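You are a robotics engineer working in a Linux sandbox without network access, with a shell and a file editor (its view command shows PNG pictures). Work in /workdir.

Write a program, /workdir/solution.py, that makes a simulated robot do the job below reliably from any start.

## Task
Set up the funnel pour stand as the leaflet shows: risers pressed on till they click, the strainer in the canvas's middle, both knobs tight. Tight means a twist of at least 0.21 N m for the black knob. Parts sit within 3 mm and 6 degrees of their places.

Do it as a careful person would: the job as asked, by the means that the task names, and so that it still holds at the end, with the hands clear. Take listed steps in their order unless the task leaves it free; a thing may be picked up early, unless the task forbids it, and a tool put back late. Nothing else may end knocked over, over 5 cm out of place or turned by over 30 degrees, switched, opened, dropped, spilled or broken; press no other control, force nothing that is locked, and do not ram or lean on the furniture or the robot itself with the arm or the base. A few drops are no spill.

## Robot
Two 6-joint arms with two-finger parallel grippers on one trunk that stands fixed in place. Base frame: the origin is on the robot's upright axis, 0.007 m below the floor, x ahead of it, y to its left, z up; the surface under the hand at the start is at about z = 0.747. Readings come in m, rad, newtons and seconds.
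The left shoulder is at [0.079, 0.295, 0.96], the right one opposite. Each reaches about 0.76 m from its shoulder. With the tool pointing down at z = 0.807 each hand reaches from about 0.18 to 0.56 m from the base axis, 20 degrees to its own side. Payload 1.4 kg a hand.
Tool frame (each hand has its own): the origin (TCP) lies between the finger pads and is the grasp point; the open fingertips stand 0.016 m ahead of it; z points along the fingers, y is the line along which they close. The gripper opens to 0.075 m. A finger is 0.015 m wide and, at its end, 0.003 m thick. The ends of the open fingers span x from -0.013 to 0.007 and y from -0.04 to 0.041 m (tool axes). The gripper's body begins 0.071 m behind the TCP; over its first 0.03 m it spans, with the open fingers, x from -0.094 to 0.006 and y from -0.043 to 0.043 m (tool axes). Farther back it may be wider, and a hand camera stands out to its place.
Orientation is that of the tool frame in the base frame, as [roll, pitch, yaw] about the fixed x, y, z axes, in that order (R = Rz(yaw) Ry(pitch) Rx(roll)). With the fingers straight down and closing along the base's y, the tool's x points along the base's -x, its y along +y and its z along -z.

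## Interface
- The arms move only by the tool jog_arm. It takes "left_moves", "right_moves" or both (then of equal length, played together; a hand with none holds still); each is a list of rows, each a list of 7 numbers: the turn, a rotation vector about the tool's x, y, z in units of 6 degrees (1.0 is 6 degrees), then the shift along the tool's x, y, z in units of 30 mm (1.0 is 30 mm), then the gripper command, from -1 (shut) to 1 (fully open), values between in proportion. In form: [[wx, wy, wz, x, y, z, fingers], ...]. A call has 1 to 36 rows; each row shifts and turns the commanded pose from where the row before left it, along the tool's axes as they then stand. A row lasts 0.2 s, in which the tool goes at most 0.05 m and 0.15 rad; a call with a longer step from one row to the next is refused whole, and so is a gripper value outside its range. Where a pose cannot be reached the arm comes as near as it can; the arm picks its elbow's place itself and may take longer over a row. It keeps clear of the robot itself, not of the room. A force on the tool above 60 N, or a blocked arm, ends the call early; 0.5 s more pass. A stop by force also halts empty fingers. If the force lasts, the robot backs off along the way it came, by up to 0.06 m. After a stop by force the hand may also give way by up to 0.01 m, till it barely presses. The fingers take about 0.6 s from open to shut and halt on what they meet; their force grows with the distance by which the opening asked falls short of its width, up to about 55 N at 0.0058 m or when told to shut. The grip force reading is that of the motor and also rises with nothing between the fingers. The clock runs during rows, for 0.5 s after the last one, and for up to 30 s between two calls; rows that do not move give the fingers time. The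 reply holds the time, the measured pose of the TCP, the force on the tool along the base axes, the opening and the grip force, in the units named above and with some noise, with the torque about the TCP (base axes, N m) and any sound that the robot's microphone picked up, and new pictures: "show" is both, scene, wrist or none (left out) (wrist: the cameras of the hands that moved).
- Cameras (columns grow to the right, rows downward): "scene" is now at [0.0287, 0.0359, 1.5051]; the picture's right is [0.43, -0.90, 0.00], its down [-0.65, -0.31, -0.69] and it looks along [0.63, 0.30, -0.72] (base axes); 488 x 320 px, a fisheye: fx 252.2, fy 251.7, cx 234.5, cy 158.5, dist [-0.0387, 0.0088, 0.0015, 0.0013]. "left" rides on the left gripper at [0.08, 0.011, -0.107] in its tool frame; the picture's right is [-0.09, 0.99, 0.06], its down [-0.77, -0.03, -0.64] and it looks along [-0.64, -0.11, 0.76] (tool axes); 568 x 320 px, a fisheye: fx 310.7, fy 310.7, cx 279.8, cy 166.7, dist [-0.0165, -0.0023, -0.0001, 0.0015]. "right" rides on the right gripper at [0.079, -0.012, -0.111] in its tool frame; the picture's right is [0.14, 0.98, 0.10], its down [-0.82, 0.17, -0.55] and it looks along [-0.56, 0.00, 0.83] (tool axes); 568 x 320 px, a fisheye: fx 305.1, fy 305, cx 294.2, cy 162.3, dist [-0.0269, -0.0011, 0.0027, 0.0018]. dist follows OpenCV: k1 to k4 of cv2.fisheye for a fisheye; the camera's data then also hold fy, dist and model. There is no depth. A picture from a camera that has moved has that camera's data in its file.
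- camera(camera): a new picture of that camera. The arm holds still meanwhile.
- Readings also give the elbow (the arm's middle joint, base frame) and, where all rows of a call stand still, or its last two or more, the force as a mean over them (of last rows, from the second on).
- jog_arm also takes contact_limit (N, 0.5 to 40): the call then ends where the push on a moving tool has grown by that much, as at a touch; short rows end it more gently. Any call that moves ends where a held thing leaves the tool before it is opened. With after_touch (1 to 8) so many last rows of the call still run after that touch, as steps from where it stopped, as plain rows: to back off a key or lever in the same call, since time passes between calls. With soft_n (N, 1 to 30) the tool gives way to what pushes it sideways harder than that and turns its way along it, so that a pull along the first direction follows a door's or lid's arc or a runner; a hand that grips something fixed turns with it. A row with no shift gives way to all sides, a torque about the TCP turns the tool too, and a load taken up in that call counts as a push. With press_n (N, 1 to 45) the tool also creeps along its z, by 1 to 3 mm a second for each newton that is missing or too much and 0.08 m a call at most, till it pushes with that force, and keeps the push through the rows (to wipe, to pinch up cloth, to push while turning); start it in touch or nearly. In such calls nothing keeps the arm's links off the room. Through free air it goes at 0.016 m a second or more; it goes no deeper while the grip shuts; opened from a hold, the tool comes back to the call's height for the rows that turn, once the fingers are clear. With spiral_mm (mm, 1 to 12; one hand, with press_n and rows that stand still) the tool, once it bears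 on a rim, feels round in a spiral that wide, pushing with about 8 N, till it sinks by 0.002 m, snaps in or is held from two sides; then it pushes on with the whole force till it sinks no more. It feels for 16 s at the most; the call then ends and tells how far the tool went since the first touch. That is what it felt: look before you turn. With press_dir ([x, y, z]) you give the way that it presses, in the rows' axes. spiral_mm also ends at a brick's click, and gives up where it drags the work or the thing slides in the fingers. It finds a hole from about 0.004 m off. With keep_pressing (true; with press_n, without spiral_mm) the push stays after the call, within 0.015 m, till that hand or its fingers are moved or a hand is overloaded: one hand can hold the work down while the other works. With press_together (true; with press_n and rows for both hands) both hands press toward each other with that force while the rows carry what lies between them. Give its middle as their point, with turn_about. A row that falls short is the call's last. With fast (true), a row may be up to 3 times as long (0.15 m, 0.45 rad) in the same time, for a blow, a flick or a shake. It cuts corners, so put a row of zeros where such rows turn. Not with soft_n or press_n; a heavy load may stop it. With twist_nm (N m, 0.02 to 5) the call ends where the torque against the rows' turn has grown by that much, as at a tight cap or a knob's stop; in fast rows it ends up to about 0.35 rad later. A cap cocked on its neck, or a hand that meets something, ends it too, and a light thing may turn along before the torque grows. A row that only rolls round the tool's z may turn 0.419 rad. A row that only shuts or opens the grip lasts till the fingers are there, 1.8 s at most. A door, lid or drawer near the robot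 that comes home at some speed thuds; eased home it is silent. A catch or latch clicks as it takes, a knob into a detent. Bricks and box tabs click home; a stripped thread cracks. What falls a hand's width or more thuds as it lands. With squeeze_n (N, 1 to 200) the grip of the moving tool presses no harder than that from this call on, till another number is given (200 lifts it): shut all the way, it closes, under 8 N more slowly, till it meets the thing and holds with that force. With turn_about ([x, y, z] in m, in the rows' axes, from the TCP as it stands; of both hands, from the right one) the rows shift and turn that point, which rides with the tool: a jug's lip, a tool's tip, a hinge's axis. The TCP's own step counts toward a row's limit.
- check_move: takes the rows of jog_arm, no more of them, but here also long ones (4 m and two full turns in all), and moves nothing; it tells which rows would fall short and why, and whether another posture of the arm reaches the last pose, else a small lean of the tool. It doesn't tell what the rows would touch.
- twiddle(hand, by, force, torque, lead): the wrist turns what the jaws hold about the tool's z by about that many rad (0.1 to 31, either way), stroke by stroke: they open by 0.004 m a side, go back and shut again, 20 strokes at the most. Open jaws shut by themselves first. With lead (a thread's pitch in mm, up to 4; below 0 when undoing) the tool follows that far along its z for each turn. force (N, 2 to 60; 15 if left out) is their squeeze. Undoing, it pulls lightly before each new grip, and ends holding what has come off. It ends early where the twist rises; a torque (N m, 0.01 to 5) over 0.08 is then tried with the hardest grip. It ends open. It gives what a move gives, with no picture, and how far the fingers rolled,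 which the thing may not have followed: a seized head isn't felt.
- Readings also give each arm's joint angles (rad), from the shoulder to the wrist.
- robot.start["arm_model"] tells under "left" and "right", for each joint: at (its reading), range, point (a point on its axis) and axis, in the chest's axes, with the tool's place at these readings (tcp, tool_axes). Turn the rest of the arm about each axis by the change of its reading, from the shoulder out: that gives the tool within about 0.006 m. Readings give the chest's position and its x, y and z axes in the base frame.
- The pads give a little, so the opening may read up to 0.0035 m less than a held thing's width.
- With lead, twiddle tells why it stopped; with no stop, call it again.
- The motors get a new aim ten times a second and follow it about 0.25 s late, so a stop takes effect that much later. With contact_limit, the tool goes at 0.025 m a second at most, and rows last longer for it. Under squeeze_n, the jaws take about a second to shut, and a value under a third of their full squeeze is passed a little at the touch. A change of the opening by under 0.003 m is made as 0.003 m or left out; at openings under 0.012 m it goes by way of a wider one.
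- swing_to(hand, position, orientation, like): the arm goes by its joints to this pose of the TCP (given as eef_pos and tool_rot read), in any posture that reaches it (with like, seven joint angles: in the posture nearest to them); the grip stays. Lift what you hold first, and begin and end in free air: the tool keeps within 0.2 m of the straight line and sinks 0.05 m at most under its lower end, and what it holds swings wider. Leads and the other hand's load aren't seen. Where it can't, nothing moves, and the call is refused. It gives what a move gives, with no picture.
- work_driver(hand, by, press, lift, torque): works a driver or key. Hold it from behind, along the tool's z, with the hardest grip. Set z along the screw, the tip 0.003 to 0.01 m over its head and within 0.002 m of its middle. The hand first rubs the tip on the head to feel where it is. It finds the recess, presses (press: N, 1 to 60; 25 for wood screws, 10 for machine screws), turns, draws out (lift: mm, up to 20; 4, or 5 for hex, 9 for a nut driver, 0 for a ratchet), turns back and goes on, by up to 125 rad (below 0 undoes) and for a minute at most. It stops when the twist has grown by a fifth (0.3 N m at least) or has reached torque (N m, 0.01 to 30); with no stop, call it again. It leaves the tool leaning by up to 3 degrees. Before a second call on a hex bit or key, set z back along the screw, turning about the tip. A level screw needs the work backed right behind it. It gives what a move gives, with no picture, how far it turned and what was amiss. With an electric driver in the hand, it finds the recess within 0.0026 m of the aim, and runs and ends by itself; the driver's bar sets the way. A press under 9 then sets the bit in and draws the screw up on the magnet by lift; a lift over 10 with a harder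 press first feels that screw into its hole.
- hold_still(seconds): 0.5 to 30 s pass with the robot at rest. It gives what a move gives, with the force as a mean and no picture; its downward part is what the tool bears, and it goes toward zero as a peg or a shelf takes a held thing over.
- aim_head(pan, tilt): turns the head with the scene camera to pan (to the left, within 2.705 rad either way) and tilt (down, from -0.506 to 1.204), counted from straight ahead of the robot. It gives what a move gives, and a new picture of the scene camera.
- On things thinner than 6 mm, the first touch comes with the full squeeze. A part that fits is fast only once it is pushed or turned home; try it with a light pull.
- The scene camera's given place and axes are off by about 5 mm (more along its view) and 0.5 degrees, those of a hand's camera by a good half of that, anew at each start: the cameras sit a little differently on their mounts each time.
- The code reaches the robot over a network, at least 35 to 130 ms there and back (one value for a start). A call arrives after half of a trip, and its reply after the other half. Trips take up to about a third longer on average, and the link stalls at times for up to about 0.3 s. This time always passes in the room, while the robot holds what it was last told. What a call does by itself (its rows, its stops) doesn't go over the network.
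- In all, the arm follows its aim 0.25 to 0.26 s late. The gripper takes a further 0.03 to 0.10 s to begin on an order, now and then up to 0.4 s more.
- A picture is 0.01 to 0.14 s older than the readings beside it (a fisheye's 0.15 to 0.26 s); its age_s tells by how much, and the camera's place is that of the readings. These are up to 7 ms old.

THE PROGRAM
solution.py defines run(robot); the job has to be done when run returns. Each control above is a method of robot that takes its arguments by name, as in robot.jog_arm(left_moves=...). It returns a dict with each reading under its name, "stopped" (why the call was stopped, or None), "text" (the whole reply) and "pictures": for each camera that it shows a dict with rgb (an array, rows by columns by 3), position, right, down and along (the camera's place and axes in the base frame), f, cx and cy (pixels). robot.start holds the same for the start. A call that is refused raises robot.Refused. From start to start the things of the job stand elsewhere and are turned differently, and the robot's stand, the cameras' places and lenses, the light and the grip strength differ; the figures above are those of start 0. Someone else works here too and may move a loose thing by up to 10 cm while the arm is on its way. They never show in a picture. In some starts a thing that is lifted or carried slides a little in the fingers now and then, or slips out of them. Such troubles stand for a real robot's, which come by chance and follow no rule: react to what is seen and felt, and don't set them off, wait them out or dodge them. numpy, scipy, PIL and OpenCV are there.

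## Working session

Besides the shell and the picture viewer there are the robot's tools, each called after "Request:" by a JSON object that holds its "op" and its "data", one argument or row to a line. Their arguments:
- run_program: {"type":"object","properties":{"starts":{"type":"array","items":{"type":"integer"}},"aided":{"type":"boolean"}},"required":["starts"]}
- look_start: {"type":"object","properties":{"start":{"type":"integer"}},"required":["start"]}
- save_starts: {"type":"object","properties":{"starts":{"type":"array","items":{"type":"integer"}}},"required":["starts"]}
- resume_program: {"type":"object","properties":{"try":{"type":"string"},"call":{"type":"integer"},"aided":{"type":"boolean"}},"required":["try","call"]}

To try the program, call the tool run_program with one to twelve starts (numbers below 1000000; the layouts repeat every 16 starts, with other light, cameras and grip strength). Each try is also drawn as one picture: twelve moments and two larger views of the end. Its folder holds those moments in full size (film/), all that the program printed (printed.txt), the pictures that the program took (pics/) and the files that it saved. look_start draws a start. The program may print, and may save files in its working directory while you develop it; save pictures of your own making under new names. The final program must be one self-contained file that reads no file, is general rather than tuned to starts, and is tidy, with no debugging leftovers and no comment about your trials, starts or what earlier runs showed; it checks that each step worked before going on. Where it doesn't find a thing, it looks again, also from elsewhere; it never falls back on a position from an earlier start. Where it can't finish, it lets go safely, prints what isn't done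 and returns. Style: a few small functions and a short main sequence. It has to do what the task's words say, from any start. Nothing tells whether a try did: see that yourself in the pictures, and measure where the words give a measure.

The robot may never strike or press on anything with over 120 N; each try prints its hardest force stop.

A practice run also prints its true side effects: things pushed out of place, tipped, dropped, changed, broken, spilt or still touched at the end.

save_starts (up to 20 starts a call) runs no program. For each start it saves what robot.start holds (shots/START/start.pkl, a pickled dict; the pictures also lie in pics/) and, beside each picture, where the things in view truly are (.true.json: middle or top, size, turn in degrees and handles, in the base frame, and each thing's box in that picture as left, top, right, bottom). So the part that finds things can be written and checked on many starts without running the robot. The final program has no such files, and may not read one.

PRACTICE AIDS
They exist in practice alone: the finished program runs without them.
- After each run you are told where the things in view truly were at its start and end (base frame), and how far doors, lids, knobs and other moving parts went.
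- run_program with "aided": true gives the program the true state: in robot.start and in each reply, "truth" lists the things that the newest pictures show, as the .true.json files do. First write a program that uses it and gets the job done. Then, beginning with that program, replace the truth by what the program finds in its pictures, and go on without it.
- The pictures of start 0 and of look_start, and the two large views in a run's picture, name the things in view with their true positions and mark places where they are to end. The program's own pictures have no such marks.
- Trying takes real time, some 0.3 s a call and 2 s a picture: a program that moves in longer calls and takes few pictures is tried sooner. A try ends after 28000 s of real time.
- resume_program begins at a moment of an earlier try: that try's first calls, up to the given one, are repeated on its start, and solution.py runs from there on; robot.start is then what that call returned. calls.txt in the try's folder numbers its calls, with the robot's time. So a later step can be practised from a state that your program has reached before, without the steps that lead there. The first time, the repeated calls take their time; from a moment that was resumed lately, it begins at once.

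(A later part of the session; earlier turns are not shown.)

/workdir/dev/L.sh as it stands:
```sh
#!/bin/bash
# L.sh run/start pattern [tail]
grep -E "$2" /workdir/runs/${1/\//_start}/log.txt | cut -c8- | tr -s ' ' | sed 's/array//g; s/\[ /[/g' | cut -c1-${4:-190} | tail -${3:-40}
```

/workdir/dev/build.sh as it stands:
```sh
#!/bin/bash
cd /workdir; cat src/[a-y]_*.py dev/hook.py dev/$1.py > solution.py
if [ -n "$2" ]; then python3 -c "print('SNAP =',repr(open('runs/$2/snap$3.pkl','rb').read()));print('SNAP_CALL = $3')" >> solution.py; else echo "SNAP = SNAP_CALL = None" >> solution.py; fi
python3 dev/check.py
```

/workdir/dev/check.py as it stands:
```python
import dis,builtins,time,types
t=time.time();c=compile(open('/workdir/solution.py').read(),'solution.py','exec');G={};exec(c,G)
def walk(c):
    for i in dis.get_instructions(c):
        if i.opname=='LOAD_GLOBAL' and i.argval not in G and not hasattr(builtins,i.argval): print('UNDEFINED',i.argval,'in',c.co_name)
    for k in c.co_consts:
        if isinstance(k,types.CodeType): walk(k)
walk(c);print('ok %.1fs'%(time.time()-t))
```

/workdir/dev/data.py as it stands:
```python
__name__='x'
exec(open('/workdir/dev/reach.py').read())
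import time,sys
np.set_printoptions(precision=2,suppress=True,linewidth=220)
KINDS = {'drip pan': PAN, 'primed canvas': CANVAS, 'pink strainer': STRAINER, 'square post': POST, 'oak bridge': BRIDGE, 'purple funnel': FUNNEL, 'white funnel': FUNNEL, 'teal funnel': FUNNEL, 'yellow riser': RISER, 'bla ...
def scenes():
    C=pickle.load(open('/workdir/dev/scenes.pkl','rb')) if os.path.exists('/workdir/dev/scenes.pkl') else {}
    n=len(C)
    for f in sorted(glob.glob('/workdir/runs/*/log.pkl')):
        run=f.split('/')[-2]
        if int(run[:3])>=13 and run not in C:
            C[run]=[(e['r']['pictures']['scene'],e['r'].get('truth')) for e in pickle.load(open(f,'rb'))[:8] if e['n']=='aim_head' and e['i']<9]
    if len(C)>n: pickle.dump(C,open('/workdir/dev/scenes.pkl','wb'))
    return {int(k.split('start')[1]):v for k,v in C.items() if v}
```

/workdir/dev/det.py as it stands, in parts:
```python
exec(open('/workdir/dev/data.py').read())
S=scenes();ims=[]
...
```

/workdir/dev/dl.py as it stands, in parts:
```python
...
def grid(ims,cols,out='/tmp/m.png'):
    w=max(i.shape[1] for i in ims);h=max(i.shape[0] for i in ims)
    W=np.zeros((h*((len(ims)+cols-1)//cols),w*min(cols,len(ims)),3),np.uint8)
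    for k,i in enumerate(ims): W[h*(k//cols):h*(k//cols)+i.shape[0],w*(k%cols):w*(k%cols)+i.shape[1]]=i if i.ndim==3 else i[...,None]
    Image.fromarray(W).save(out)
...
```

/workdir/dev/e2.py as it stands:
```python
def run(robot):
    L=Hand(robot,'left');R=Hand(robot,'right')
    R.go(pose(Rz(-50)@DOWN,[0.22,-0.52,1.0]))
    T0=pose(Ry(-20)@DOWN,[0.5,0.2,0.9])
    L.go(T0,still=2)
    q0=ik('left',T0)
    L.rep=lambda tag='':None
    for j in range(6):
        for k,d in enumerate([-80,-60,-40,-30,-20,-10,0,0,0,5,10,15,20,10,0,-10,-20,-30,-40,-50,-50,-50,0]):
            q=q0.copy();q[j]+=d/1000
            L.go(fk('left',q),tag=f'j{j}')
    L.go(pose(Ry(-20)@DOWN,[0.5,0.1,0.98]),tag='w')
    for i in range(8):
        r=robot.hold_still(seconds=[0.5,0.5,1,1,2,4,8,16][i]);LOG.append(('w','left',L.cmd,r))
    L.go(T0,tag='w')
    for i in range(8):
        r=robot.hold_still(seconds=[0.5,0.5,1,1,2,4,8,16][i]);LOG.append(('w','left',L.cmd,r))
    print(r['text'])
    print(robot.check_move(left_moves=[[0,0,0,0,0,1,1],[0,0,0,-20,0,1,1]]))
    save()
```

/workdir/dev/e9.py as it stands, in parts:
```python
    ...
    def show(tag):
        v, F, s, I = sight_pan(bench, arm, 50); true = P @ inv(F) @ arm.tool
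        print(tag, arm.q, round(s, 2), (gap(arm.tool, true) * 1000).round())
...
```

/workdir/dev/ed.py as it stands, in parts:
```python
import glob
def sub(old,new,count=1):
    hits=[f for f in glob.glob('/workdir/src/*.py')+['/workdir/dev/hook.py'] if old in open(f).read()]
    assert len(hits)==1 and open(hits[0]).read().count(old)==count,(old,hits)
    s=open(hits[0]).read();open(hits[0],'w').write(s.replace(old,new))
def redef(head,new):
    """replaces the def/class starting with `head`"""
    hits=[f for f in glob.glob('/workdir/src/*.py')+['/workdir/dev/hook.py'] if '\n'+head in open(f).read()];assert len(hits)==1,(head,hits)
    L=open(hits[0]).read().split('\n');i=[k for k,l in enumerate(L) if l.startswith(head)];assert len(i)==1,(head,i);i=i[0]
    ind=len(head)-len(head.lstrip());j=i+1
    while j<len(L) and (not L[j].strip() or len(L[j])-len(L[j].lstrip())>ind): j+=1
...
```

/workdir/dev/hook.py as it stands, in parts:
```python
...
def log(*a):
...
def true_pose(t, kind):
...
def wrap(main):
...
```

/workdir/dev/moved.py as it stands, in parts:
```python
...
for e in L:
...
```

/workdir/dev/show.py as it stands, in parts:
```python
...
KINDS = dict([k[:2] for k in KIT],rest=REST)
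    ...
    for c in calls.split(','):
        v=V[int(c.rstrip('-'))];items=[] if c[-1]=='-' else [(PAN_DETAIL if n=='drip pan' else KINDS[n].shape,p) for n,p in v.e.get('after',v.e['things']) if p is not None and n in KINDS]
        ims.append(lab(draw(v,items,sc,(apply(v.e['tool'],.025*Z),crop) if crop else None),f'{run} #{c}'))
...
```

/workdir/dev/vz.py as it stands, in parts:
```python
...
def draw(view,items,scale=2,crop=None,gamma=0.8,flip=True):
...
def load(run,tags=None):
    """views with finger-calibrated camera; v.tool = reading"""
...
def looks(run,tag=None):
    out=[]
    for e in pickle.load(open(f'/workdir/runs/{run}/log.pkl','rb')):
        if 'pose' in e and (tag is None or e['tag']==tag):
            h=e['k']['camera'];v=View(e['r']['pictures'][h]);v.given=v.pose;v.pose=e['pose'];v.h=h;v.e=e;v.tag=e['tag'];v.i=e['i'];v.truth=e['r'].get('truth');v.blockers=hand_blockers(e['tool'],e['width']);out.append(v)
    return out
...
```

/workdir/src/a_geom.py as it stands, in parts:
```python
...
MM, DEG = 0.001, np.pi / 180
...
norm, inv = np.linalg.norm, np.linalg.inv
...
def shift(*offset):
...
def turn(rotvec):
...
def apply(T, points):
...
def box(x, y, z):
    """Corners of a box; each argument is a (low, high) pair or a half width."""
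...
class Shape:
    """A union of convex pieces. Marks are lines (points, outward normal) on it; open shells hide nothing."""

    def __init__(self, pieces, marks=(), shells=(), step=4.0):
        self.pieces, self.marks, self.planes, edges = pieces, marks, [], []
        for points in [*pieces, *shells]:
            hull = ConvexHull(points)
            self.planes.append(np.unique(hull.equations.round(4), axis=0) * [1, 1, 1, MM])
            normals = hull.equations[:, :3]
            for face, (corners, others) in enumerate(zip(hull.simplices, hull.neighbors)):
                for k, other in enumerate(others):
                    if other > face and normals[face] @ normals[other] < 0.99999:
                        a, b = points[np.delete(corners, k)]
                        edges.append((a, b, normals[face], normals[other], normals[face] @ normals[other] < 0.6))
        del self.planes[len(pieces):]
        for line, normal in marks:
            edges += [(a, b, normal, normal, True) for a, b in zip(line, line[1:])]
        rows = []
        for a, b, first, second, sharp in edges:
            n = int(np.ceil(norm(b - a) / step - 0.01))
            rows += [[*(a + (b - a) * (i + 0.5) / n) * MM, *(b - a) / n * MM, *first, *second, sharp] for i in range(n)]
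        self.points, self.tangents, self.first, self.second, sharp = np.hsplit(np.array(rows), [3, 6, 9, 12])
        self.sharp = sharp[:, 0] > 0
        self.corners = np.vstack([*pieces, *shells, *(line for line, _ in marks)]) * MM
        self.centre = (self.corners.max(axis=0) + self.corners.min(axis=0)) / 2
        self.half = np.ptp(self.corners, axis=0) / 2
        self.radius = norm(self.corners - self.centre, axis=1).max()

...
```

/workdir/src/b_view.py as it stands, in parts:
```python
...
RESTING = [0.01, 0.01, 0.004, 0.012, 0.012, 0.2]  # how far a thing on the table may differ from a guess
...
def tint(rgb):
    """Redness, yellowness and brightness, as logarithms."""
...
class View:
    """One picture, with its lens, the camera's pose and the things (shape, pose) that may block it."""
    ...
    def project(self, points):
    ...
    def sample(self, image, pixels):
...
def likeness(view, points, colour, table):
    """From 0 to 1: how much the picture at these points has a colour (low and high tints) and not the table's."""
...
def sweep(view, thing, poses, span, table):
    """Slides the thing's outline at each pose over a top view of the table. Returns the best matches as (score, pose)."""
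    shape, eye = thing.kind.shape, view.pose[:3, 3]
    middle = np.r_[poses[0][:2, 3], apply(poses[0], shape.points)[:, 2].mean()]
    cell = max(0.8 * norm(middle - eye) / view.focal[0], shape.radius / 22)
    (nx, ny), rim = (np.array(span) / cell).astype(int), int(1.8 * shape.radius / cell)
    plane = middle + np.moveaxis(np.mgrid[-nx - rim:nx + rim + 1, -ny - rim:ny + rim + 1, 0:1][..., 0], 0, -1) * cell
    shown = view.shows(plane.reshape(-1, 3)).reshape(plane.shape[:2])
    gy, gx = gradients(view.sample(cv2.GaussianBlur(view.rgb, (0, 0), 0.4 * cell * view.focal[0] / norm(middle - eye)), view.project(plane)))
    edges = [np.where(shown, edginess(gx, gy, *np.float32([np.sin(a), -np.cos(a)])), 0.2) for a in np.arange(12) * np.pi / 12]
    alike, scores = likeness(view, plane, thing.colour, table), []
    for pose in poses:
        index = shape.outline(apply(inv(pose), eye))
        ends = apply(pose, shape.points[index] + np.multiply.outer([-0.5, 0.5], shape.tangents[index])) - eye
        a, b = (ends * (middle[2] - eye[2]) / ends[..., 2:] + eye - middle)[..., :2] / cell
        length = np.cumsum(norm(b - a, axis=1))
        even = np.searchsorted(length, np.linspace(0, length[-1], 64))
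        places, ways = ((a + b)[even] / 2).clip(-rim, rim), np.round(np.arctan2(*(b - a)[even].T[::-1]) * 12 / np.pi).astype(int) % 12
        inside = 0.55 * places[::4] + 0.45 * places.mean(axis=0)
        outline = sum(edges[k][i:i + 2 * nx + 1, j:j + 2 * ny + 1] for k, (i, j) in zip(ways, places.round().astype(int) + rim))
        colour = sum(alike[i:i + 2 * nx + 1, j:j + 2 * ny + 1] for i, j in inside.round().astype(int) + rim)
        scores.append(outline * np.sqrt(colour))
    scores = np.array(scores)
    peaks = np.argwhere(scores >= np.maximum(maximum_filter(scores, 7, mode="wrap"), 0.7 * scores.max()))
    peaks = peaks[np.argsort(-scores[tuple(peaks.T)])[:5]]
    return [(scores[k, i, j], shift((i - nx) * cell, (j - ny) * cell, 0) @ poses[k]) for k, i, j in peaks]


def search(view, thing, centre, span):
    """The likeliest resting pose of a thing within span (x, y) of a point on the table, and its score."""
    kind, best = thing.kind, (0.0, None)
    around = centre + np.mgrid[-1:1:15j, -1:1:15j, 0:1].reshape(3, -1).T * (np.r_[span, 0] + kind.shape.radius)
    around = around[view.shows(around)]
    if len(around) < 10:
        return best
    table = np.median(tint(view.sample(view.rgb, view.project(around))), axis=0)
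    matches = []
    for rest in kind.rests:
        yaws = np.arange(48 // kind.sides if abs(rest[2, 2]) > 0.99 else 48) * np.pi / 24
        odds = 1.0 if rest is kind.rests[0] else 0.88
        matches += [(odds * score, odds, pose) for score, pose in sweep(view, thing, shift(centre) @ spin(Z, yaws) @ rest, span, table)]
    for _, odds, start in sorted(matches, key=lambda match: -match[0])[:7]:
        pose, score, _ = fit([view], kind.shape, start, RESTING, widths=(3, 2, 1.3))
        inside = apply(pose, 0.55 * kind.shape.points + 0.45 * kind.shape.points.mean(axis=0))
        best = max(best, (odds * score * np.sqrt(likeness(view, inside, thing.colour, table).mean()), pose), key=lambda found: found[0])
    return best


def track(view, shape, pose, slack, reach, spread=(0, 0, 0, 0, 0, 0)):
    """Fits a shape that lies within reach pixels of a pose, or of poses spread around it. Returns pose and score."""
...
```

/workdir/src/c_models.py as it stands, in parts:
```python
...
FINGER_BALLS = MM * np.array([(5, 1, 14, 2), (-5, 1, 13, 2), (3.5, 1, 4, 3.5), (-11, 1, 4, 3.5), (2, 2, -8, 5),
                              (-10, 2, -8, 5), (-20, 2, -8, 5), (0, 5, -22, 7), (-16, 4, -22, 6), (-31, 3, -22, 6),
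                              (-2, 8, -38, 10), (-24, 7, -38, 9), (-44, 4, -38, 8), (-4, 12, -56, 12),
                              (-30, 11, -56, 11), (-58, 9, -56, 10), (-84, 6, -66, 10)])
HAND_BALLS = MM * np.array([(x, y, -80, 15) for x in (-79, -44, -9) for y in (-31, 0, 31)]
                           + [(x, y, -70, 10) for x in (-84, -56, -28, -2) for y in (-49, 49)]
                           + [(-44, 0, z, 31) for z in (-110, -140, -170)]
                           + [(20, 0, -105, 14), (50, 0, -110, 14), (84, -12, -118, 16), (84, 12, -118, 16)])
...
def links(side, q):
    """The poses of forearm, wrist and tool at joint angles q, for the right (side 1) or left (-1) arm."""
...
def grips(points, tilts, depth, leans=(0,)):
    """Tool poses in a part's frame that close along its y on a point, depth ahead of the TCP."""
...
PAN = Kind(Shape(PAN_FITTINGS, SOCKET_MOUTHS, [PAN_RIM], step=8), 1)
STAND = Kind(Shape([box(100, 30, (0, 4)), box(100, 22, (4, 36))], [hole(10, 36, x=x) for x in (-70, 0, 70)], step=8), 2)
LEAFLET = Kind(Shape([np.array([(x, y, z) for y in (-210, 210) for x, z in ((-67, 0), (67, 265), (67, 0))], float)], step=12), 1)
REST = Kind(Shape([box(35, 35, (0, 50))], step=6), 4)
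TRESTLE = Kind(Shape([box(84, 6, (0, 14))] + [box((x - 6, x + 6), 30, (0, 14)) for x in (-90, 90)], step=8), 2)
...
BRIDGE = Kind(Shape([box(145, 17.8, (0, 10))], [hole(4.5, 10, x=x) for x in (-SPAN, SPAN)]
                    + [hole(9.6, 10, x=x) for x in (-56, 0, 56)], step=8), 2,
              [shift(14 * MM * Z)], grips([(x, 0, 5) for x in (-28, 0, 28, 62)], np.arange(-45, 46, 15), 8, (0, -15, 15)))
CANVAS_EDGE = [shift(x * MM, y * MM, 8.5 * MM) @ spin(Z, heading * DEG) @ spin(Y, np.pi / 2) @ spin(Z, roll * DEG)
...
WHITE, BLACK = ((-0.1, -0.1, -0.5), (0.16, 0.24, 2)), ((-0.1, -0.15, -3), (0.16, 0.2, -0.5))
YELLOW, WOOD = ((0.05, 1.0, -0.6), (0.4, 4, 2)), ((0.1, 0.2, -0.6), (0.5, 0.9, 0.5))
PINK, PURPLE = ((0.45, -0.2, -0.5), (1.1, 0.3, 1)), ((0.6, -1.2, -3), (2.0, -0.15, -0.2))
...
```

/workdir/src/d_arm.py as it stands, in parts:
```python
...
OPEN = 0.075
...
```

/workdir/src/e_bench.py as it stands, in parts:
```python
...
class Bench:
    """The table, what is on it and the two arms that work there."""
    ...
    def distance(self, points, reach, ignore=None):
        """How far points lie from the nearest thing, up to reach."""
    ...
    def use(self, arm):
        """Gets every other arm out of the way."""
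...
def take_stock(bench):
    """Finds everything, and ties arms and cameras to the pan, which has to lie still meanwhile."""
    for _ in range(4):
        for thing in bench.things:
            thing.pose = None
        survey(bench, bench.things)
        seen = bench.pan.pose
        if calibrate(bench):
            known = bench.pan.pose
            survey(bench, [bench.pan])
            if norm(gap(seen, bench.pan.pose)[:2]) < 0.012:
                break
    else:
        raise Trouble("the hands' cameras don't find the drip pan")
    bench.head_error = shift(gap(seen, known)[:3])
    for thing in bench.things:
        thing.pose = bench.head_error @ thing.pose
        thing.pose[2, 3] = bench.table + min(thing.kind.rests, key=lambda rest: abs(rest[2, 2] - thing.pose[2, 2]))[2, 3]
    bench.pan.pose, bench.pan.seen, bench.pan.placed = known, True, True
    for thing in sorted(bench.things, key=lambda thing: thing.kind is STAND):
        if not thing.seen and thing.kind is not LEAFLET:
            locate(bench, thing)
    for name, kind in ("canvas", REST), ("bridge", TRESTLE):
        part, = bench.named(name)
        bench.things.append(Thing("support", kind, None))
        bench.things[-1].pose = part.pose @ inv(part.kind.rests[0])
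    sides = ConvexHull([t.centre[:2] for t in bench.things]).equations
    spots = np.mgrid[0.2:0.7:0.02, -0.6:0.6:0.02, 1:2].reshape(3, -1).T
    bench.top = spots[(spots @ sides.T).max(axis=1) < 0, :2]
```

```bash
cd /workdir && for s in 5 13 9; do dev/L.sh 021/$s "stock|TIGHT|felt" 14 260; echo; done; dev/L.sh 021/0 "survey|locate|TIGHT" 200 110 | head -44; python3 dev/moved.py 021/0 purple teal;  python3 dev/moved.py 021/9 purple; python3 dev/moved.py 021/13 bridge
```

```text
#51 TIGHT 1.926 (7, 0, np.float64(0.006680618253191746))
#63 stock [('drip', 2), ('canv', 5), ('brid', 5), ('funn', 4), ('stra', 13), ('purp', 10), ('teal', 4), ('rise', 6), ('rise', 8), ('rise', 6), ('rise', 8), ('post', 9), ('post', 23), ('whit', 9), ('knob', 9), ('knob', 11)]
#111 felt [-0.16 -0.03 -1.39 3.06 -0. 2.31] TRUE [42.5 42.1 10.5] tilt 2 yaw 146
#181 felt [-0.05 0.74 10.65 2.47 2.2 -0.27] TRUE [-43.3 41.6 19.5] tilt 1 yaw -157
#186 felt [-0.71 -0.83 10.56 2.06 0.25 4.85] TRUE [-42.3 41.5 19.5] tilt 1 yaw -157
#195 felt [0.81 -0.31 0.59 1.5 -2.05 2.81] TRUE [-42. 43.4 9.5] tilt 1 yaw -157
#282 felt [0.21 0.54 -1. -1.54 -4.59 1.54] TRUE [42.3 -41.5 9.5] tilt 1 yaw 177

#67 stock [('drip', 6), ('canv', 6), ('brid', 340), ('funn', 8), ('stra', 6), ('purp', 5), ('teal', 1), ('rise', 3), ('rise', 7), ('rise', 5), ('rise', 4), ('post', 6), ('post', 11), ('whit', 6), ('knob', 11), ('knob', 12)]

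#64 stock [('drip', 5), ('canv', 7), ('brid', 5), ('funn', 4), ('stra', 8), ('purp', 10), ('teal', 11), ('rise', 7), ('rise', 9), ('rise', 6), ('rise', 9), ('post', 11), ('post', 9), ('whit', 7), ('knob', 12), ('knob', 10)]
#99 TIGHT 1.518 (0, 3, np.float64(0.008868730383139204))
#134 felt [0.41 0.61 0.04 4.18 0.79 -4.94] TRUE [42.2 42. 9.5] tilt 1 yaw -100
#215 felt [0.79 -1.34 -1.08 -3.73 -2.36 5.07] TRUE [-42. 42.2 9.5] tilt 2 yaw -74
#290 felt [0.34 0.55 10.34 2.6 -4.77 4.86] TRUE [41. -41.9 19.5] tilt 1 yaw 57
#297 felt [-0.11 -0.1 0.58 8.41 0.64 -5.29] TRUE [42. -42.2 9.5] tilt 2 yaw 56

#4 survey leaflet 0.524 [0.77 0.16 0.88] [0.01 -0.01 1. ]
#4 survey drip pan 0.556 [0.49 0.2 0.76] [-0. -0.01 1. ]
#4 survey canvas 0.536 [0.48 0.47 0.78] [-0. -0. 1.]
#4 survey bridge 0.528 [0.3 0.21 0.76] [-0. -0. 1.]
#4 survey funnel stand 0.448 [0.58 -0.11 0.76] [-0. 0. 1.]
#4 survey strainer 0.565 [0.38 -0.29 0.75] [-0. 0. 1.]
#4 survey purple funnel 0.499 [0.64 -0.03 0.77] [-0. -0. 1.]
#4 survey teal funnel 0.540 [0.49 -0.06 0.75] [-0.91 -0.27 0.33]
#4 survey riser 0.464 [0.49 -0.2 0.75] [0.68 -0.73 -0. ]
#4 survey riser 0.379 [0.42 -0.02 0.75] [-0.9 0.44 0. ]
#4 survey riser 0.386 [0.28 -0.06 0.76] [-0.03 -1. 0. ]
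#4 survey riser 0.329 [0.39 -0.2 0.76] [0.47 0.88 -0. ]
#4 survey post 0.515 [0.29 0.48 0.75] [0.12 -0.99 -0. ]
#4 survey post 0.506 [0.36 0.45 0.75] [0.32 -0.95 -0. ]
#4 survey white funnel 0.426 [0.32 -0.19 0.77] [0. 0. 1.]
#4 survey knob 0.504 [0.29 0.02 0.75] [-0. 0. 1.]
#4 survey knob 0.496 [0.34 -0.01 0.75] [-0. 0. 1.]
#29 survey drip pan 0.563 [0.49 0.2 0.77] [-0. -0. 1.]
#31 locate canvas 0.025 0.339 (([-8.37, -4.93, 1.13]), ([-0., -0., 1.]))
#31 locate canvas 0.110 0.676 (([-8.37, -4.93, 1.13]), ([-0., -0., 1.]))
#33 locate bridge 0.025 0.466 (([-7.42, -7.27, 2.25]), ([-0., 0., 1.]))
#35 locate strainer 0.025 0.541 (([-3.08, -10.68, 6.72]), ([-0. , 0.01, 1. ]))
#37 locate purple funnel 0.025 0.055 (([25.34, 20.35, -20.51]), ([-0.39, 0.86, 0.32]))
#37 locate purple funnel 0.110 0.544 (([22.69, 69.78, -18.49]), ([-0.33, -0.88, 0.32]))
#39 locate purple funnel 0.025 0.516 (([0.11, 0.23, 2.18]), ([-0.33, -0.89, 0.33]))
#41 locate teal funnel 0.025 0.537 (([-9.16, -9.1 , -1.88]), ([-0.91, -0.26, 0.32]))
#43 locate riser 0.025 0.574 (([-3.4 , -11.09, 2.61]), ([0.65, -0.76, 0. ]))
#45 locate riser 0.025 0.558 (([-0.97, -0.87, -0.18]), ([-0.78, 0.62, -0. ]))
#47 locate riser 0.025 0.589 (([-1.56, -4.23, 1.24]), ([-0.07, -1. , 0. ]))
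#49 locate post 0.025 0.636 (([-7.27, -8.62, -1.66]), ([0.14, -0.99, 0. ]))
#51 locate white funnel 0.025 0.625 (([-9.44, -8.63, 1.45]), ([0., 0., 1.]))
#53 locate knob 0.025 0.561 (([-0.79, -3.45, -8.4 ]), ([-0., 0., 1.]))
#55 locate funnel stand 0.025 0.221 (([3.68, -16.73, -1.54]), ([0.01, -0.01, 1. ]))
#55 locate funnel stand 0.110 0.350 (([18.83, -81.37, 5.3 ]), ([0., -0., 1.]))
#58 locate funnel stand 0.025 0.291 (([1.8 , 0.81, -1.04]), ([-0. , -0.01, 1. ]))
#58 locate funnel stand 0.110 0.473 (([-24.81, 73.41, 1.35]), ([0., 0., 1.]))
#60 locate funnel stand 0.025 0.263 (([5.09, 0.4 , -7.7 ]), ([-0. , -0.01, 1. ]))
#60 locate funnel stand 0.110 0.263 (([5.09, 0.4 , -7.7 ]), ([-0. , -0.01, 1. ]))
#62 locate funnel stand 0.025 0.230 (([5.49, -0.29, 0.41]), ([0., 0., 1.]))
#62 locate funnel stand 0.110 0.229 (([5.49, -0.29, 0.41]), ([0., 0., 1.]))
#65 survey funnel stand 0.375 [0.55 -0.42 0.76] [0. -0. 1.]
#67 locate funnel stand 0.025 0.162 (([-19.4 , -1.81, -1.9 ]), ([0. , -0.01, 1. ]))
#67 locate funnel stand 0.110 0.243 (([-82.62, 96.06, -1.29]), ([0., -0., 1.]))
#69 locate funnel stand 0.025 0.098 (([28.42, -15.74, 1.2 ]), ([-0., -0., 1.]))
35 -> 37 purple funnel [ 0.641 -0.045  0.78 ] [0.67  0.033 0.762] 94.0 126.0
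37 -> 39 purple funnel [ 0.358 -0.301  0.778] [ 0.373 -0.364  0.761] -23.0 0.0
81 -> 89 oak bridge [0.282 0.082 0.755] [0.288 0.094 0.755] 82.0 82.0
```

```bash
cd /workdir && dev/L.sh 021/13 "bridge" 10 120; python3 - <<'E'
exec(open('/workdir/dev/ed.py').read())
s=open('/workdir/dev/show.py').read().replace("if p is not None and n in KINDS","if p is not None and n in KINDS")
E
cat > dev/clear.py <<'E'
"""true clearance along the jog before a call: clear.py run call name"""
exec(open('/workdir/dev/data.py').read())
run=sys.argv[1].replace('/','_start');i=int(sys.argv[2]);L={e['i']:e for e in pickle.load(open(f'/workdir/runs/{run}/log.pkl','rb'))}
k=L[i]['k'];h='left' if 'left_moves' in k else 'right';side=1 if h=='right' else -1
j=max(n for n in L if n<i and 'aim' in L[n] and L[n]['k']['camera']==h);T=links(side,L[j]['aim'])[2];C=inv(links(side,L[j]['q'])[2])@L[j]['tool']
t=[t for t in L[j]['r']['truth'] if sys.argv[3] in t['name']][0];K=KINDS[t['name']];P=true_pose(t,K)
for n in range(j+1,i+1):
  o=[]
  for r in L[n]['k'].get(h+'_moves',[]):
    T=T@shift(np.array(r[3:6])*.03)@turn(np.array(r[:3])*6*DEG);w=(r[6]+1)/4*OPEN
    B=np.vstack([HAND_BALLS,FINGER_BALLS+[0,w,0,0],(FINGER_BALLS+[0,w,0,0])*[1,-1,1,1]])
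    o.append(round((K.body.distance(apply(inv(P)@T@C,B[:,:3]))-B[:,3]).min()*1000))
  print(n,o)
E
python3 dev/clear.py 021/0 36 purple; python3 dev/clear.py 021/9 38 purple;  python3 dev/clear.py 019/1 22 pan; python3 dev/clear.py 020/2 26 canvas;  python3 dev/show.py 3 1 0 021/0:37,55,58 021/9:39
```

```text
#4 survey bridge 0.379 [0.5 -0.32 0.76] [-0. -0. 1.]
#35 locate bridge 0.025 0.096 (([13.52, 6.09, -1.47]), ([-0., -0., 1.]))
#35 locate bridge 0.110 0.196 (([37.74, 39.84, 1.09]), ([-0.01, -0. , 1. ]))
#37 locate bridge 0.025 0.116 (([9.79, 20.2 , -0.17]), ([0., 0., 1.]))
#37 locate bridge 0.110 0.225 (([50.4 , 41.65, 1.18]), ([0., 0., 1.]))
#40 survey bridge 0.447 [0.21 0.4 0.75] [-0. -0. 1.]
#42 locate bridge 0.025 0.373 (([2.45, 16.05, -0.81]), ([-0., 0., 1.]))
#42 locate bridge 0.110 0.370 (([2.45, 17.37, -1.4 ]), ([-0., 0., 1.]))
36 [147, 114, 82, 53, 45, 42, 39, 42, 39, 37, 36, 36, 36]
38 [104, 74, 46, 43, 47, 48, 49, 49]
22 [61, 52, 45, 38, 40, 39, 34, 30, 27, 25, 25, 26, 28, 31, 33, 32, 30, 29, 30, 31, 33, 37, 41, 46, 52, 58, 65, 71, 72, 74, 74, 74, 74]
26 [23, 17, 11, 9, -1, 1, 7, 21, 38, 59, 72, 78, 84, 100, 130, 160, 188, 210, 234, 259, 285, 300, 308, 310, 310]
```

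View /tmp/m.png

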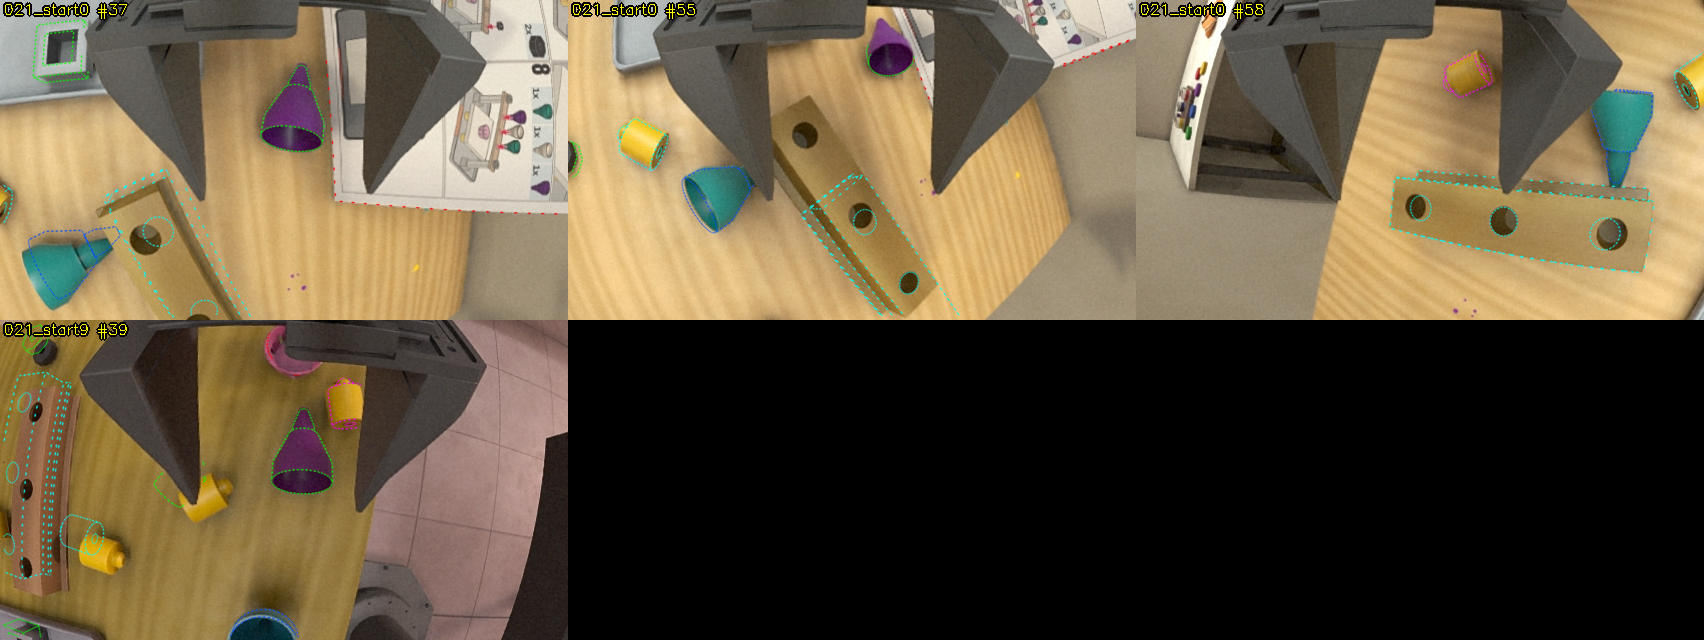

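```bash
cd /workdir && cat dev/det.py dev/par.sh; cat > /tmp/c.py <<'E'
exec(open('/workdir/dev/data.py').read())
ims=[]
for s,S in sorted(scenes().items()):
  T={t['name']:t for p,tr in S for t in tr or []};o=f'{s:2d}'
  for name in ('oak bridge','funnel stand'):
    if name not in T: continue
    K=KINDS[name];P=true_pose(T[name],K);v=min((View(p) for p,_ in S),key=lambda v:abs(v.project(P[:3,3])[0]-244))
    table=P[2,3]-K.rests[0][2,3]
    pose,sc=track(v,K.shape,P,RESTING,8)
    around=np.r_[P[:2,3],table]+np.mgrid[-1:1:15j,-1:1:15j,0:1].reshape(3,-1).T*.2;tb=np.median(tint(v.sample(v.rgb,v.project(around))),axis=0)
    ins=apply(pose,.55*K.shape.points+.45*K.shape.points.mean(0));c=np.median(tint(v.sample(v.rgb,v.project(ins))),0)
    o+=' | %.2f %.2f %s'%(sc,likeness(v,ins,WOOD,tb).mean(),c-tb*Z)
    if K is BRIDGE: o+=' table %s'%tb
    if K is BRIDGE and s in(3,13,5): ims.append(draw(v,[],3,(P[:3,3],90)))
  print(o)
grid(ims,3)
E
python3 /tmp/c.py
```

```text
exec(open('/workdir/dev/data.py').read())
S=scenes();ims=[]
for s in map(int,sys.argv[1:]):
    V=[View(p) for p,t in S[s][:2]];T=[t for p,tt in S[s] for t in tt or []];things=[Thing(*k) for k in KIT];o=f'{s}:';t0=time.time()
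    for th in things:
        R=[]
        for v,y in zip(V,(.25,-.25)):
            v.blockers=[(TRUNK,shift(-.012*X))]+[(t.kind.body,t.pose) for t in things if t.pose is not None]
            R.append(search(v,th,np.array([.78,y/2,.74]),(.15,.15)) if th.kind is LEAFLET else search(v,th,np.array([.49,y,.74]),(.32,.3)))
        sc,th.pose=max(R,key=lambda r:r[0])
        d=[norm(th.centre[:2]-t['centre'][:2]) for t in T if th.name in t['name']]
        o+=f' {th.name[:3]} {sc*100:.0f}/'+('%.0f'%(min(d)*1e3) if d else '-')
    print(o,'%.0fs'%(time.time()-t0),flush=True)
    for v in V: v.blockers=[]
    pickle.dump(lab(draw(V[1],[(t.kind.shape,t.pose) for t in things],1.5)[50:450,:560],s),open(f'/tmp/det{s}.pkl','wb'))
#!/bin/bash
cd /workdir; export OMP_NUM_THREADS=1; f=$1; shift; echo $@ | xargs -n $(( ($# + 1) / 2 )) -P 2 python3 dev/$f.py 2>&1
 0 | 0.52 1.00 [0.22 0.51 0.1 ] table [0.19 0.41 5.26]
 1 | 0.53 1.00 [0.35 0.4  0.13] table [0.11 0.09 5.14]
 2 | 0.50 0.99 [ 0.23  0.47 -0.1 ] table [0.2  0.53 5.04]
 3 | 0.48 1.00 [0.18 0.28 0.08] table [ 0.02 -0.06  5.2 ]
 4 | 0.45 1.00 [ 0.25  0.44 -0.03] table [0.15 0.33 5.07]
 5 | 0.54 1.00 [0.25 0.51 0.17] table [0.06 0.11 5.17]
 6 | 0.51 1.00 [0.32 0.43 0.21] table [0.24 0.37 5.1 ]
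 7 | 0.50 1.00 [0.19 0.51 0.03] table [0.13 0.28 5.06]
 9 | 0.57 0.99 [0.34 0.42 0.04] table [0.25 0.49 4.96]
11 | 0.49 1.00 [0.25 0.42 0.11] table [0.04 0.09 4.89]
13 | 0.49 1.00 [0.25 0.32 0.16] table [ 0.04 -0.04  5.18]
```

View /tmp/m.png

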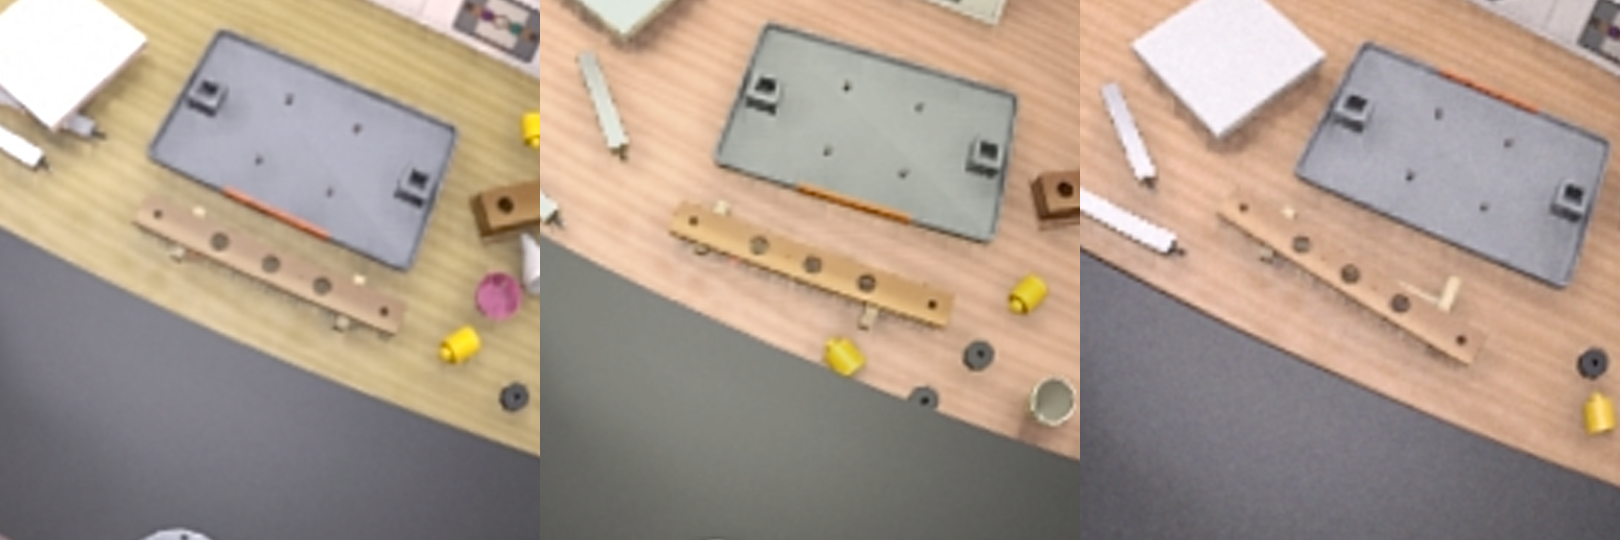

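```bash
cd /workdir && rm -f .gitignore && cat > /tmp/e.py <<'E'
exec(open('/workdir/dev/ed.py').read())
sub('''    """A union of convex pieces. Marks are lines (points, outward normal) on it; open shells hide nothing."""

    def __init__(self, pieces, marks=(), shells=(), step=4.0):''','''    """A union of convex pieces. Marks are lines (points, outward normal) on it, which count `bold` times; open shells hide nothing."""

    def __init__(self, pieces, marks=(), shells=(), step=4.0, bold=1):''')
sub('''        self.sharp = sharp[:, 0] > 0
''','''        self.sharp = sharp[:, 0] > 0
        self.tangents[(self.first == self.second).all(axis=1)] *= bold
''')
sub("for x in (-56, 0, 56)], step=8), 2,","for x in (-56, 0, 56)], step=8, bold=3), 2,")
sub("for x in (-70, 0, 70)], step=8), 2)","for x in (-70, 0, 70)], step=8, bold=2), 2)")
sub("shape.radius / 22)","min(shape.radius / 22, 0.004))")
sub("yaws = np.arange(48 // kind.sides if abs(rest[2, 2]) > 0.99 else 48) * np.pi / 24","yaws = np.arange(0, 360 // kind.sides if abs(rest[2, 2]) > 0.99 else 360, 7.5 if kind.shape.radius < 0.1 else 3) * DEG")
sub("((0.1, 0.2, -0.6), (0.5, 0.9, 0.5))","((0.1, 0.2, -1.0), (0.6, 1.4, 0.5))")
sub("grips([(x, 0, 5) for x in (-28, 0, 28, 62)], np.arange(-45, 46, 15), 8, (0, -15, 15))","grips([(x, 0, 6) for x in (-28, 0, 28, 62)], np.arange(-45, 46, 15), 11, (0, -15, 15))")
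sub("box(35, 35, (0, 50))","box(45, 45, (0, 50))")
sub('''    for thing in sorted(bench.things, key=lambda thing: thing.kind is STAND):
        if not thing.seen and thing.kind is not LEAFLET:''','''    for thing in bench.things:
        if not thing.seen and thing.kind.grips is not None:''')
sub('''    bench.top = spots[(spots @ sides.T).max(axis=1) < 0, :2]''','''    spots = spots[(spots @ sides.T).max(axis=1) < 0] * [1, 1, bench.table]
    bench.top = spots[BRIDGE.shape.distance(apply(inv(part.pose), spots)) > 0.045, :2]''')
E
python3 /tmp/e.py
cat > dev/e16.py <<'E'
def main(robot):
    bench = Bench(robot); bench.use(None)
    for y in (.25, -.25): robot.aim_head(pan=1.8 * y, tilt=1.0)
run = wrap(main)
E
dev/build.sh e16
```

```text
ok 0.5s
```

Request:
{"op": "run_program", "data": {
  "starts": [8,10,12,14,15],
  "aided": true
}}

```text
start 8: the program ran to its end; ended at 11 s after 4 calls; force stops 0; side effects: none; picture: runs/022_start8/film.png
truly, at the start (base frame, m): drip pan middle [0.538, -0.104, 0.761], turned -88.0 degrees; primed canvas middle [0.577, 0.169, 0.789], turned 61.0 degrees; pink strainer middle [0.262, -0.434, 0.757], turned -8.0 degrees; square post middle [0.345, 0.198, 0.754], turned 72.0 degrees; square post middle [0.454, 0.172, 0.754], turned 44.0 degrees; oak bridge middle [0.36, -0.025, 0.763], turned 90.0 degrees; purple funnel middle [0.635, -0.41, 0.777], turned -163.0 degrees; white funnel middle [0.329, -0.442, 0.777], turned -25.0 degrees; teal funnel middle [0.433, -0.563, 0.777], turned 68.0 degrees; yellow riser middle [0.463, -0.305, 0.759], turned -171.0 degrees; yellow riser middle [0.317, -0.326, 0.759], turned -103.0 degrees; yellow riser middle [0.297, -0.228, 0.759], turned -160.0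 degrees; yellow riser middle [0.38, -0.499, 0.759], turned -92.0 degrees; black knob middle [0.267, -0.532, 0.752], turned -85.0 degrees; black knob middle [0.615, -0.476, 0.752], turned -141.0 degrees; wooden trestle middle [0.367, -0.044, 0.751], turned -88.0 degrees
truly, at the end (base frame, m): drip pan middle [0.538, -0.104, 0.761], turned -88.0 degrees; primed canvas middle [0.577, 0.169, 0.789], turned 61.0 degrees; pink strainer middle [0.262, -0.434, 0.757], turned -8.0 degrees; square post middle [0.345, 0.198, 0.754], turned 72.0 degrees; square post middle [0.454, 0.172, 0.754], turned 44.0 degrees; oak bridge middle [0.36, -0.025, 0.763], turned 90.0 degrees; purple funnel middle [0.635, -0.41, 0.777], turned -163.0 degrees; white funnel middle [0.329, -0.442, 0.777], turned -25.0 degrees; teal funnel middle [0.433, -0.563, 0.777], turned 68.0 degrees; yellow riser middle [0.463, -0.305, 0.759], turned -171.0 degrees; yellow riser middle [0.317, -0.326, 0.759], turned -103.0 degrees; yellow riser middle [0.297, -0.228, 0.759], turned -160.0 degrees; yellow riser middle [0.38, -0.499, 0.759], turned -92.0 degrees; black knob middle [0.267, -0.532, 0.752], turned -85.0 degrees; black knob middle [0.615, -0.476, 0.752], turned -141.0 degrees; white box right lid wing middle [0.422, 0.805, 0.745], turned to 0.0 degrees (shut 90.0, open 0.0)
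truly, parts that move: white box right lid wing turns from 90 (shut) to 0 (open) degrees: 0 at the start, 0 to 0 on the way, 0 at the end

start 10: the program ran to its end; ended at 11 s after 4 calls; force stops 0; side effects: none; picture: runs/022_start10/film.png
truly, at the start (base frame, m): drip pan middle [0.562, 0.045, 0.763], turned -77.0 degrees; primed canvas middle [0.524, 0.308, 0.791], turned 154.0 degrees; pink strainer middle [0.361, -0.388, 0.759], turned 162.0 degrees; square post middle [0.293, 0.295, 0.756], turned 88.0 degrees; square post middle [0.372, 0.342, 0.756], turned 78.0 degrees; oak bridge middle [0.34, 0.035, 0.765], turned 102.0 degrees; purple funnel middle [0.467, -0.296, 0.779], turned 180.0 degrees; white funnel middle [0.479, -0.376, 0.779], turned -49.0 degrees; teal funnel middle [0.704, -0.355, 0.779], turned 154.0 degrees; yellow riser middle [0.67, -0.213, 0.761], turned 55.0 degrees; yellow riser middle [0.351, -0.223, 0.761], turned -176.0 degrees; yellow riser middle [0.458, -0.206, 0.761], turned -100.0 degrees; yellow riser middle [0.412, -0.24, 0.761], turned 44.0 degrees; black knob middle [0.533, -0.382, 0.754], turned -92.0 degrees; black knob middle [0.775, -0.248, 0.754], turned 174.0 degrees; wooden trestle middle [0.328, 0.023, 0.753], turned -93.0 degrees
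truly, at the end (base frame, m): drip pan middle [0.562, 0.045, 0.763], turned -77.0 degrees; primed canvas middle [0.524, 0.308, 0.791], turned 154.0 degrees; pink strainer middle [0.361, -0.388, 0.759], turned 162.0 degrees; square post middle [0.293, 0.295, 0.756], turned 88.0 degrees; square post middle [0.372, 0.342, 0.756], turned 78.0 degrees; oak bridge middle [0.34, 0.035, 0.765], turned 102.0 degrees; purple funnel middle [0.467, -0.296, 0.779], turned 180.0 degrees; white funnel middle [0.479, -0.376, 0.779], turned -49.0 degrees; teal funnel middle [0.704, -0.355, 0.779], turned 154.0 degrees; yellow riser middle [0.67, -0.213, 0.761], turned 55.0 degrees; yellow riser middle [0.351, -0.223, 0.761], turned -176.0 degrees; yellow riser middle [0.458, -0.206, 0.761], turned -100.0 degrees; yellow riser middle [0.412, -0.24, 0.761], turned 44.0 degrees; black knob middle [0.533, -0.382, 0.754], turned -92.0 degrees; black knob middle [0.775, -0.248, 0.754], turned 174.0 degrees; white box lid flap middle [0.332, 0.824, 0.747], turned to 0.0 degrees (shut 90.0, open 0.0)
truly, parts that move: white box lid flap turns from 90 (shut) to 0 (open) degrees: 0 at the start, 0 to 0 on the way, 0 at the end

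start 12: the program ran to its end; ended at 10 s after 4 calls; force stops 0; side effects: none; picture: runs/022_start12/film.png
truly, at the start (base frame, m): drip pan middle [0.555, -0.07, 0.765], turned -90.0 degrees; primed canvas middle [0.568, 0.187, 0.793], turned 110.0 degrees; pink strainer middle [0.723, -0.341, 0.76], turned -39.0 degrees; square post middle [0.401, 0.225, 0.758], turned 85.0 degrees; square post middle [0.463, 0.251, 0.758], turned 97.0 degrees; oak bridge middle [0.389, -0.007, 0.767], turned -98.0 degrees; purple funnel middle [0.498, -0.511, 0.781], turned 8.0 degrees; white funnel middle [0.307, -0.472, 0.781], turned 80.0 degrees; teal funnel middle [0.308, -0.154, 0.781], turned 167.0 degrees; yellow riser middle [0.311, -0.222, 0.763], turned -10.0 degrees; yellow riser middle [0.378, -0.285, 0.763], turned -85.0 degrees; yellow riser middle [0.474, -0.365, 0.763], turned -48.0 degrees; yellow riser middle [0.64, -0.519, 0.763], turned -57.0 degrees; black knob middle [0.466, -0.281, 0.756], turned -63.0 degrees; black knob middle [0.311, -0.371, 0.756], turned 144.0 degrees; wooden trestle middle [0.407, -0.005, 0.755], turned -86.0 degrees
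truly, at the end (base frame, m): drip pan middle [0.555, -0.07, 0.765], turned -90.0 degrees; primed canvas middle [0.568, 0.187, 0.793], turned 110.0 degrees; pink strainer middle [0.723, -0.341, 0.76], turned -39.0 degrees; square post middle [0.401, 0.225, 0.758], turned 85.0 degrees; square post middle [0.463, 0.251, 0.758], turned 97.0 degrees; oak bridge middle [0.389, -0.007, 0.767], turned -98.0 degrees; purple funnel middle [0.498, -0.511, 0.781], turned 8.0 degrees; white funnel middle [0.307, -0.472, 0.781], turned 80.0 degrees; teal funnel middle [0.308, -0.154, 0.781], turned 167.0 degrees; yellow riser middle [0.311, -0.222, 0.763], turned -10.0 degrees; yellow riser middle [0.378, -0.285, 0.763], turned -85.0 degrees; yellow riser middle [0.474, -0.365, 0.763], turned -48.0 degrees; yellow riser middle [0.64, -0.519, 0.763], turned -57.0 degrees; black knob middle [0.466, -0.281, 0.756], turned -63.0 degrees; black knob middle [0.311, -0.371, 0.756], turned 144.0 degrees

start 14: the program ran to its end; ended at 11 s after 4 calls; force stops 0; side effects: none; picture: runs/022_start14/film.png
truly, at the start (base frame, m): drip pan middle [0.458, 0.031, 0.751], turned 76.0 degrees; primed canvas middle [0.51, 0.323, 0.779], turned 79.0 degrees; pink strainer middle [0.395, -0.275, 0.746], turned -174.0 degrees; square post middle [0.284, 0.239, 0.744], turned 70.0 degrees; square post middle [0.392, 0.333, 0.744], turned 83.0 degrees; oak bridge middle [0.281, -0.003, 0.753], turned 99.0 degrees; purple funnel middle [0.636, -0.226, 0.767], turned 1.0 degrees; white funnel middle [0.523, -0.379, 0.767], turned -164.0 degrees; teal funnel middle [0.383, -0.184, 0.767], turned -177.0 degrees; yellow riser middle [0.237, -0.297, 0.749],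 turned -103.0 degrees; yellow riser middle [0.267, -0.408, 0.749], turned -25.0 degrees; yellow riser middle [0.213, -0.203, 0.749], turned 113.0 degrees; yellow riser middle [0.348, -0.378, 0.749], turned -20.0 degrees; black knob middle [0.213, -0.345, 0.742], turned 131.0 degrees; black knob middle [0.585, -0.33, 0.742], turned -145.0 degrees; wooden trestle middle [0.274, -0.018, 0.741], turned -83.0 degrees
truly, at the end (base frame, m): drip pan middle [0.458, 0.031, 0.751], turned 76.0 degrees; primed canvas middle [0.51, 0.323, 0.779], turned 79.0 degrees; pink strainer middle [0.395, -0.275, 0.746], turned -174.0 degrees; square post middle [0.284, 0.239, 0.744], turned 70.0 degrees; square post middle [0.392, 0.333, 0.744], turned 83.0 degrees; oak bridge middle [0.281, -0.003, 0.753], turned 99.0 degrees; purple funnel middle [0.636, -0.226, 0.767], turned 1.0 degrees; white funnel middle [0.523, -0.379, 0.767], turned -164.0 degrees; teal funnel middle [0.383, -0.184, 0.767], turned -177.0 degrees; yellow riser middle [0.237, -0.297, 0.749], turned -103.0 degrees; yellow riser middle [0.267, -0.408, 0.749], turned -25.0 degrees; yellow riser middle [0.213, -0.203, 0.749], turned 113.0 degrees; yellow riser middle [0.348, -0.378, 0.749], turned -20.0 degrees; black knob middle [0.213, -0.345, 0.742], turned 131.0 degrees; black knob middle [0.585, -0.33, 0.742], turned -145.0 degrees

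start 15: the program ran to its end; ended at 11 s after 4 calls; force stops 0; side effects: none; picture: runs/022_start15/film.png
truly, at the start (base frame, m): drip pan middle [0.47, 0.082, 0.76], turned -97.0 degrees; primed canvas middle [0.441, 0.348, 0.788], turned -98.0 degrees; pink strainer middle [0.633, -0.049, 0.756], turned -64.0 degrees; square post middle [0.259, 0.31, 0.753], turned 86.0 degrees; square post middle [0.305, 0.296, 0.753], turned 95.0 degrees; oak bridge middle [0.296, 0.061, 0.762], turned 83.0 degrees; purple funnel middle [0.607, -0.219, 0.776], turned -94.0 degrees; white funnel middle [0.498, -0.13, 0.776], turned -71.0 degrees; teal funnel middle [0.555, -0.403, 0.776], turned -118.0 degrees; yellow riser middle [0.433, -0.154, 0.758], turned -157.0 degrees; yellow riser middle [0.27, -0.382, 0.758], turned -130.0 degrees; yellow riser middle [0.645, -0.334, 0.758], turned 93.0 degrees; yellow riser middle [0.442, -0.335, 0.758], turned -156.0 degrees; black knob middle [0.355, -0.256, 0.751], turned -59.0 degrees; black knob middle [0.36, -0.327, 0.751], turned -3.0 degrees; wooden trestle middle [0.282, 0.061, 0.75], turned -90.0 degrees
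truly, at the end (base frame, m): drip pan middle [0.47, 0.082, 0.76], turned -97.0 degrees; primed canvas middle [0.441, 0.348, 0.788], turned -98.0 degrees; pink strainer middle [0.633, -0.049, 0.756], turned -64.0 degrees; square post middle [0.259, 0.31, 0.753], turned 86.0 degrees; square post middle [0.305, 0.296, 0.753], turned 95.0 degrees; oak bridge middle [0.296, 0.061, 0.762], turned 83.0 degrees; purple funnel middle [0.607, -0.219, 0.776], turned -94.0 degrees; white funnel middle [0.498, -0.13, 0.776], turned -71.0 degrees; teal funnel middle [0.555, -0.403, 0.776], turned -118.0 degrees; yellow riser middle [0.433, -0.154, 0.758], turned -157.0 degrees; yellow riser middle [0.27, -0.382, 0.758], turned -130.0 degrees; yellow riser middle [0.645, -0.334, 0.758], turned 93.0 degrees; yellow riser middle [0.442, -0.335, 0.758], turned -156.0 degrees; black knob middle [0.355, -0.256, 0.751], turned -59.0 degrees; black knob middle [0.36, -0.327, 0.751], turned -3.0 degrees; white box lid flap middle [0.314, 0.832, 0.744], turned to 0.0 degrees (shut 90.0, open 0.0)
truly, parts that move: white box lid flap turns from 90 (shut) to 0 (open) degrees: 0 at the start, 0 to 0 on the way, 0 at the end
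```

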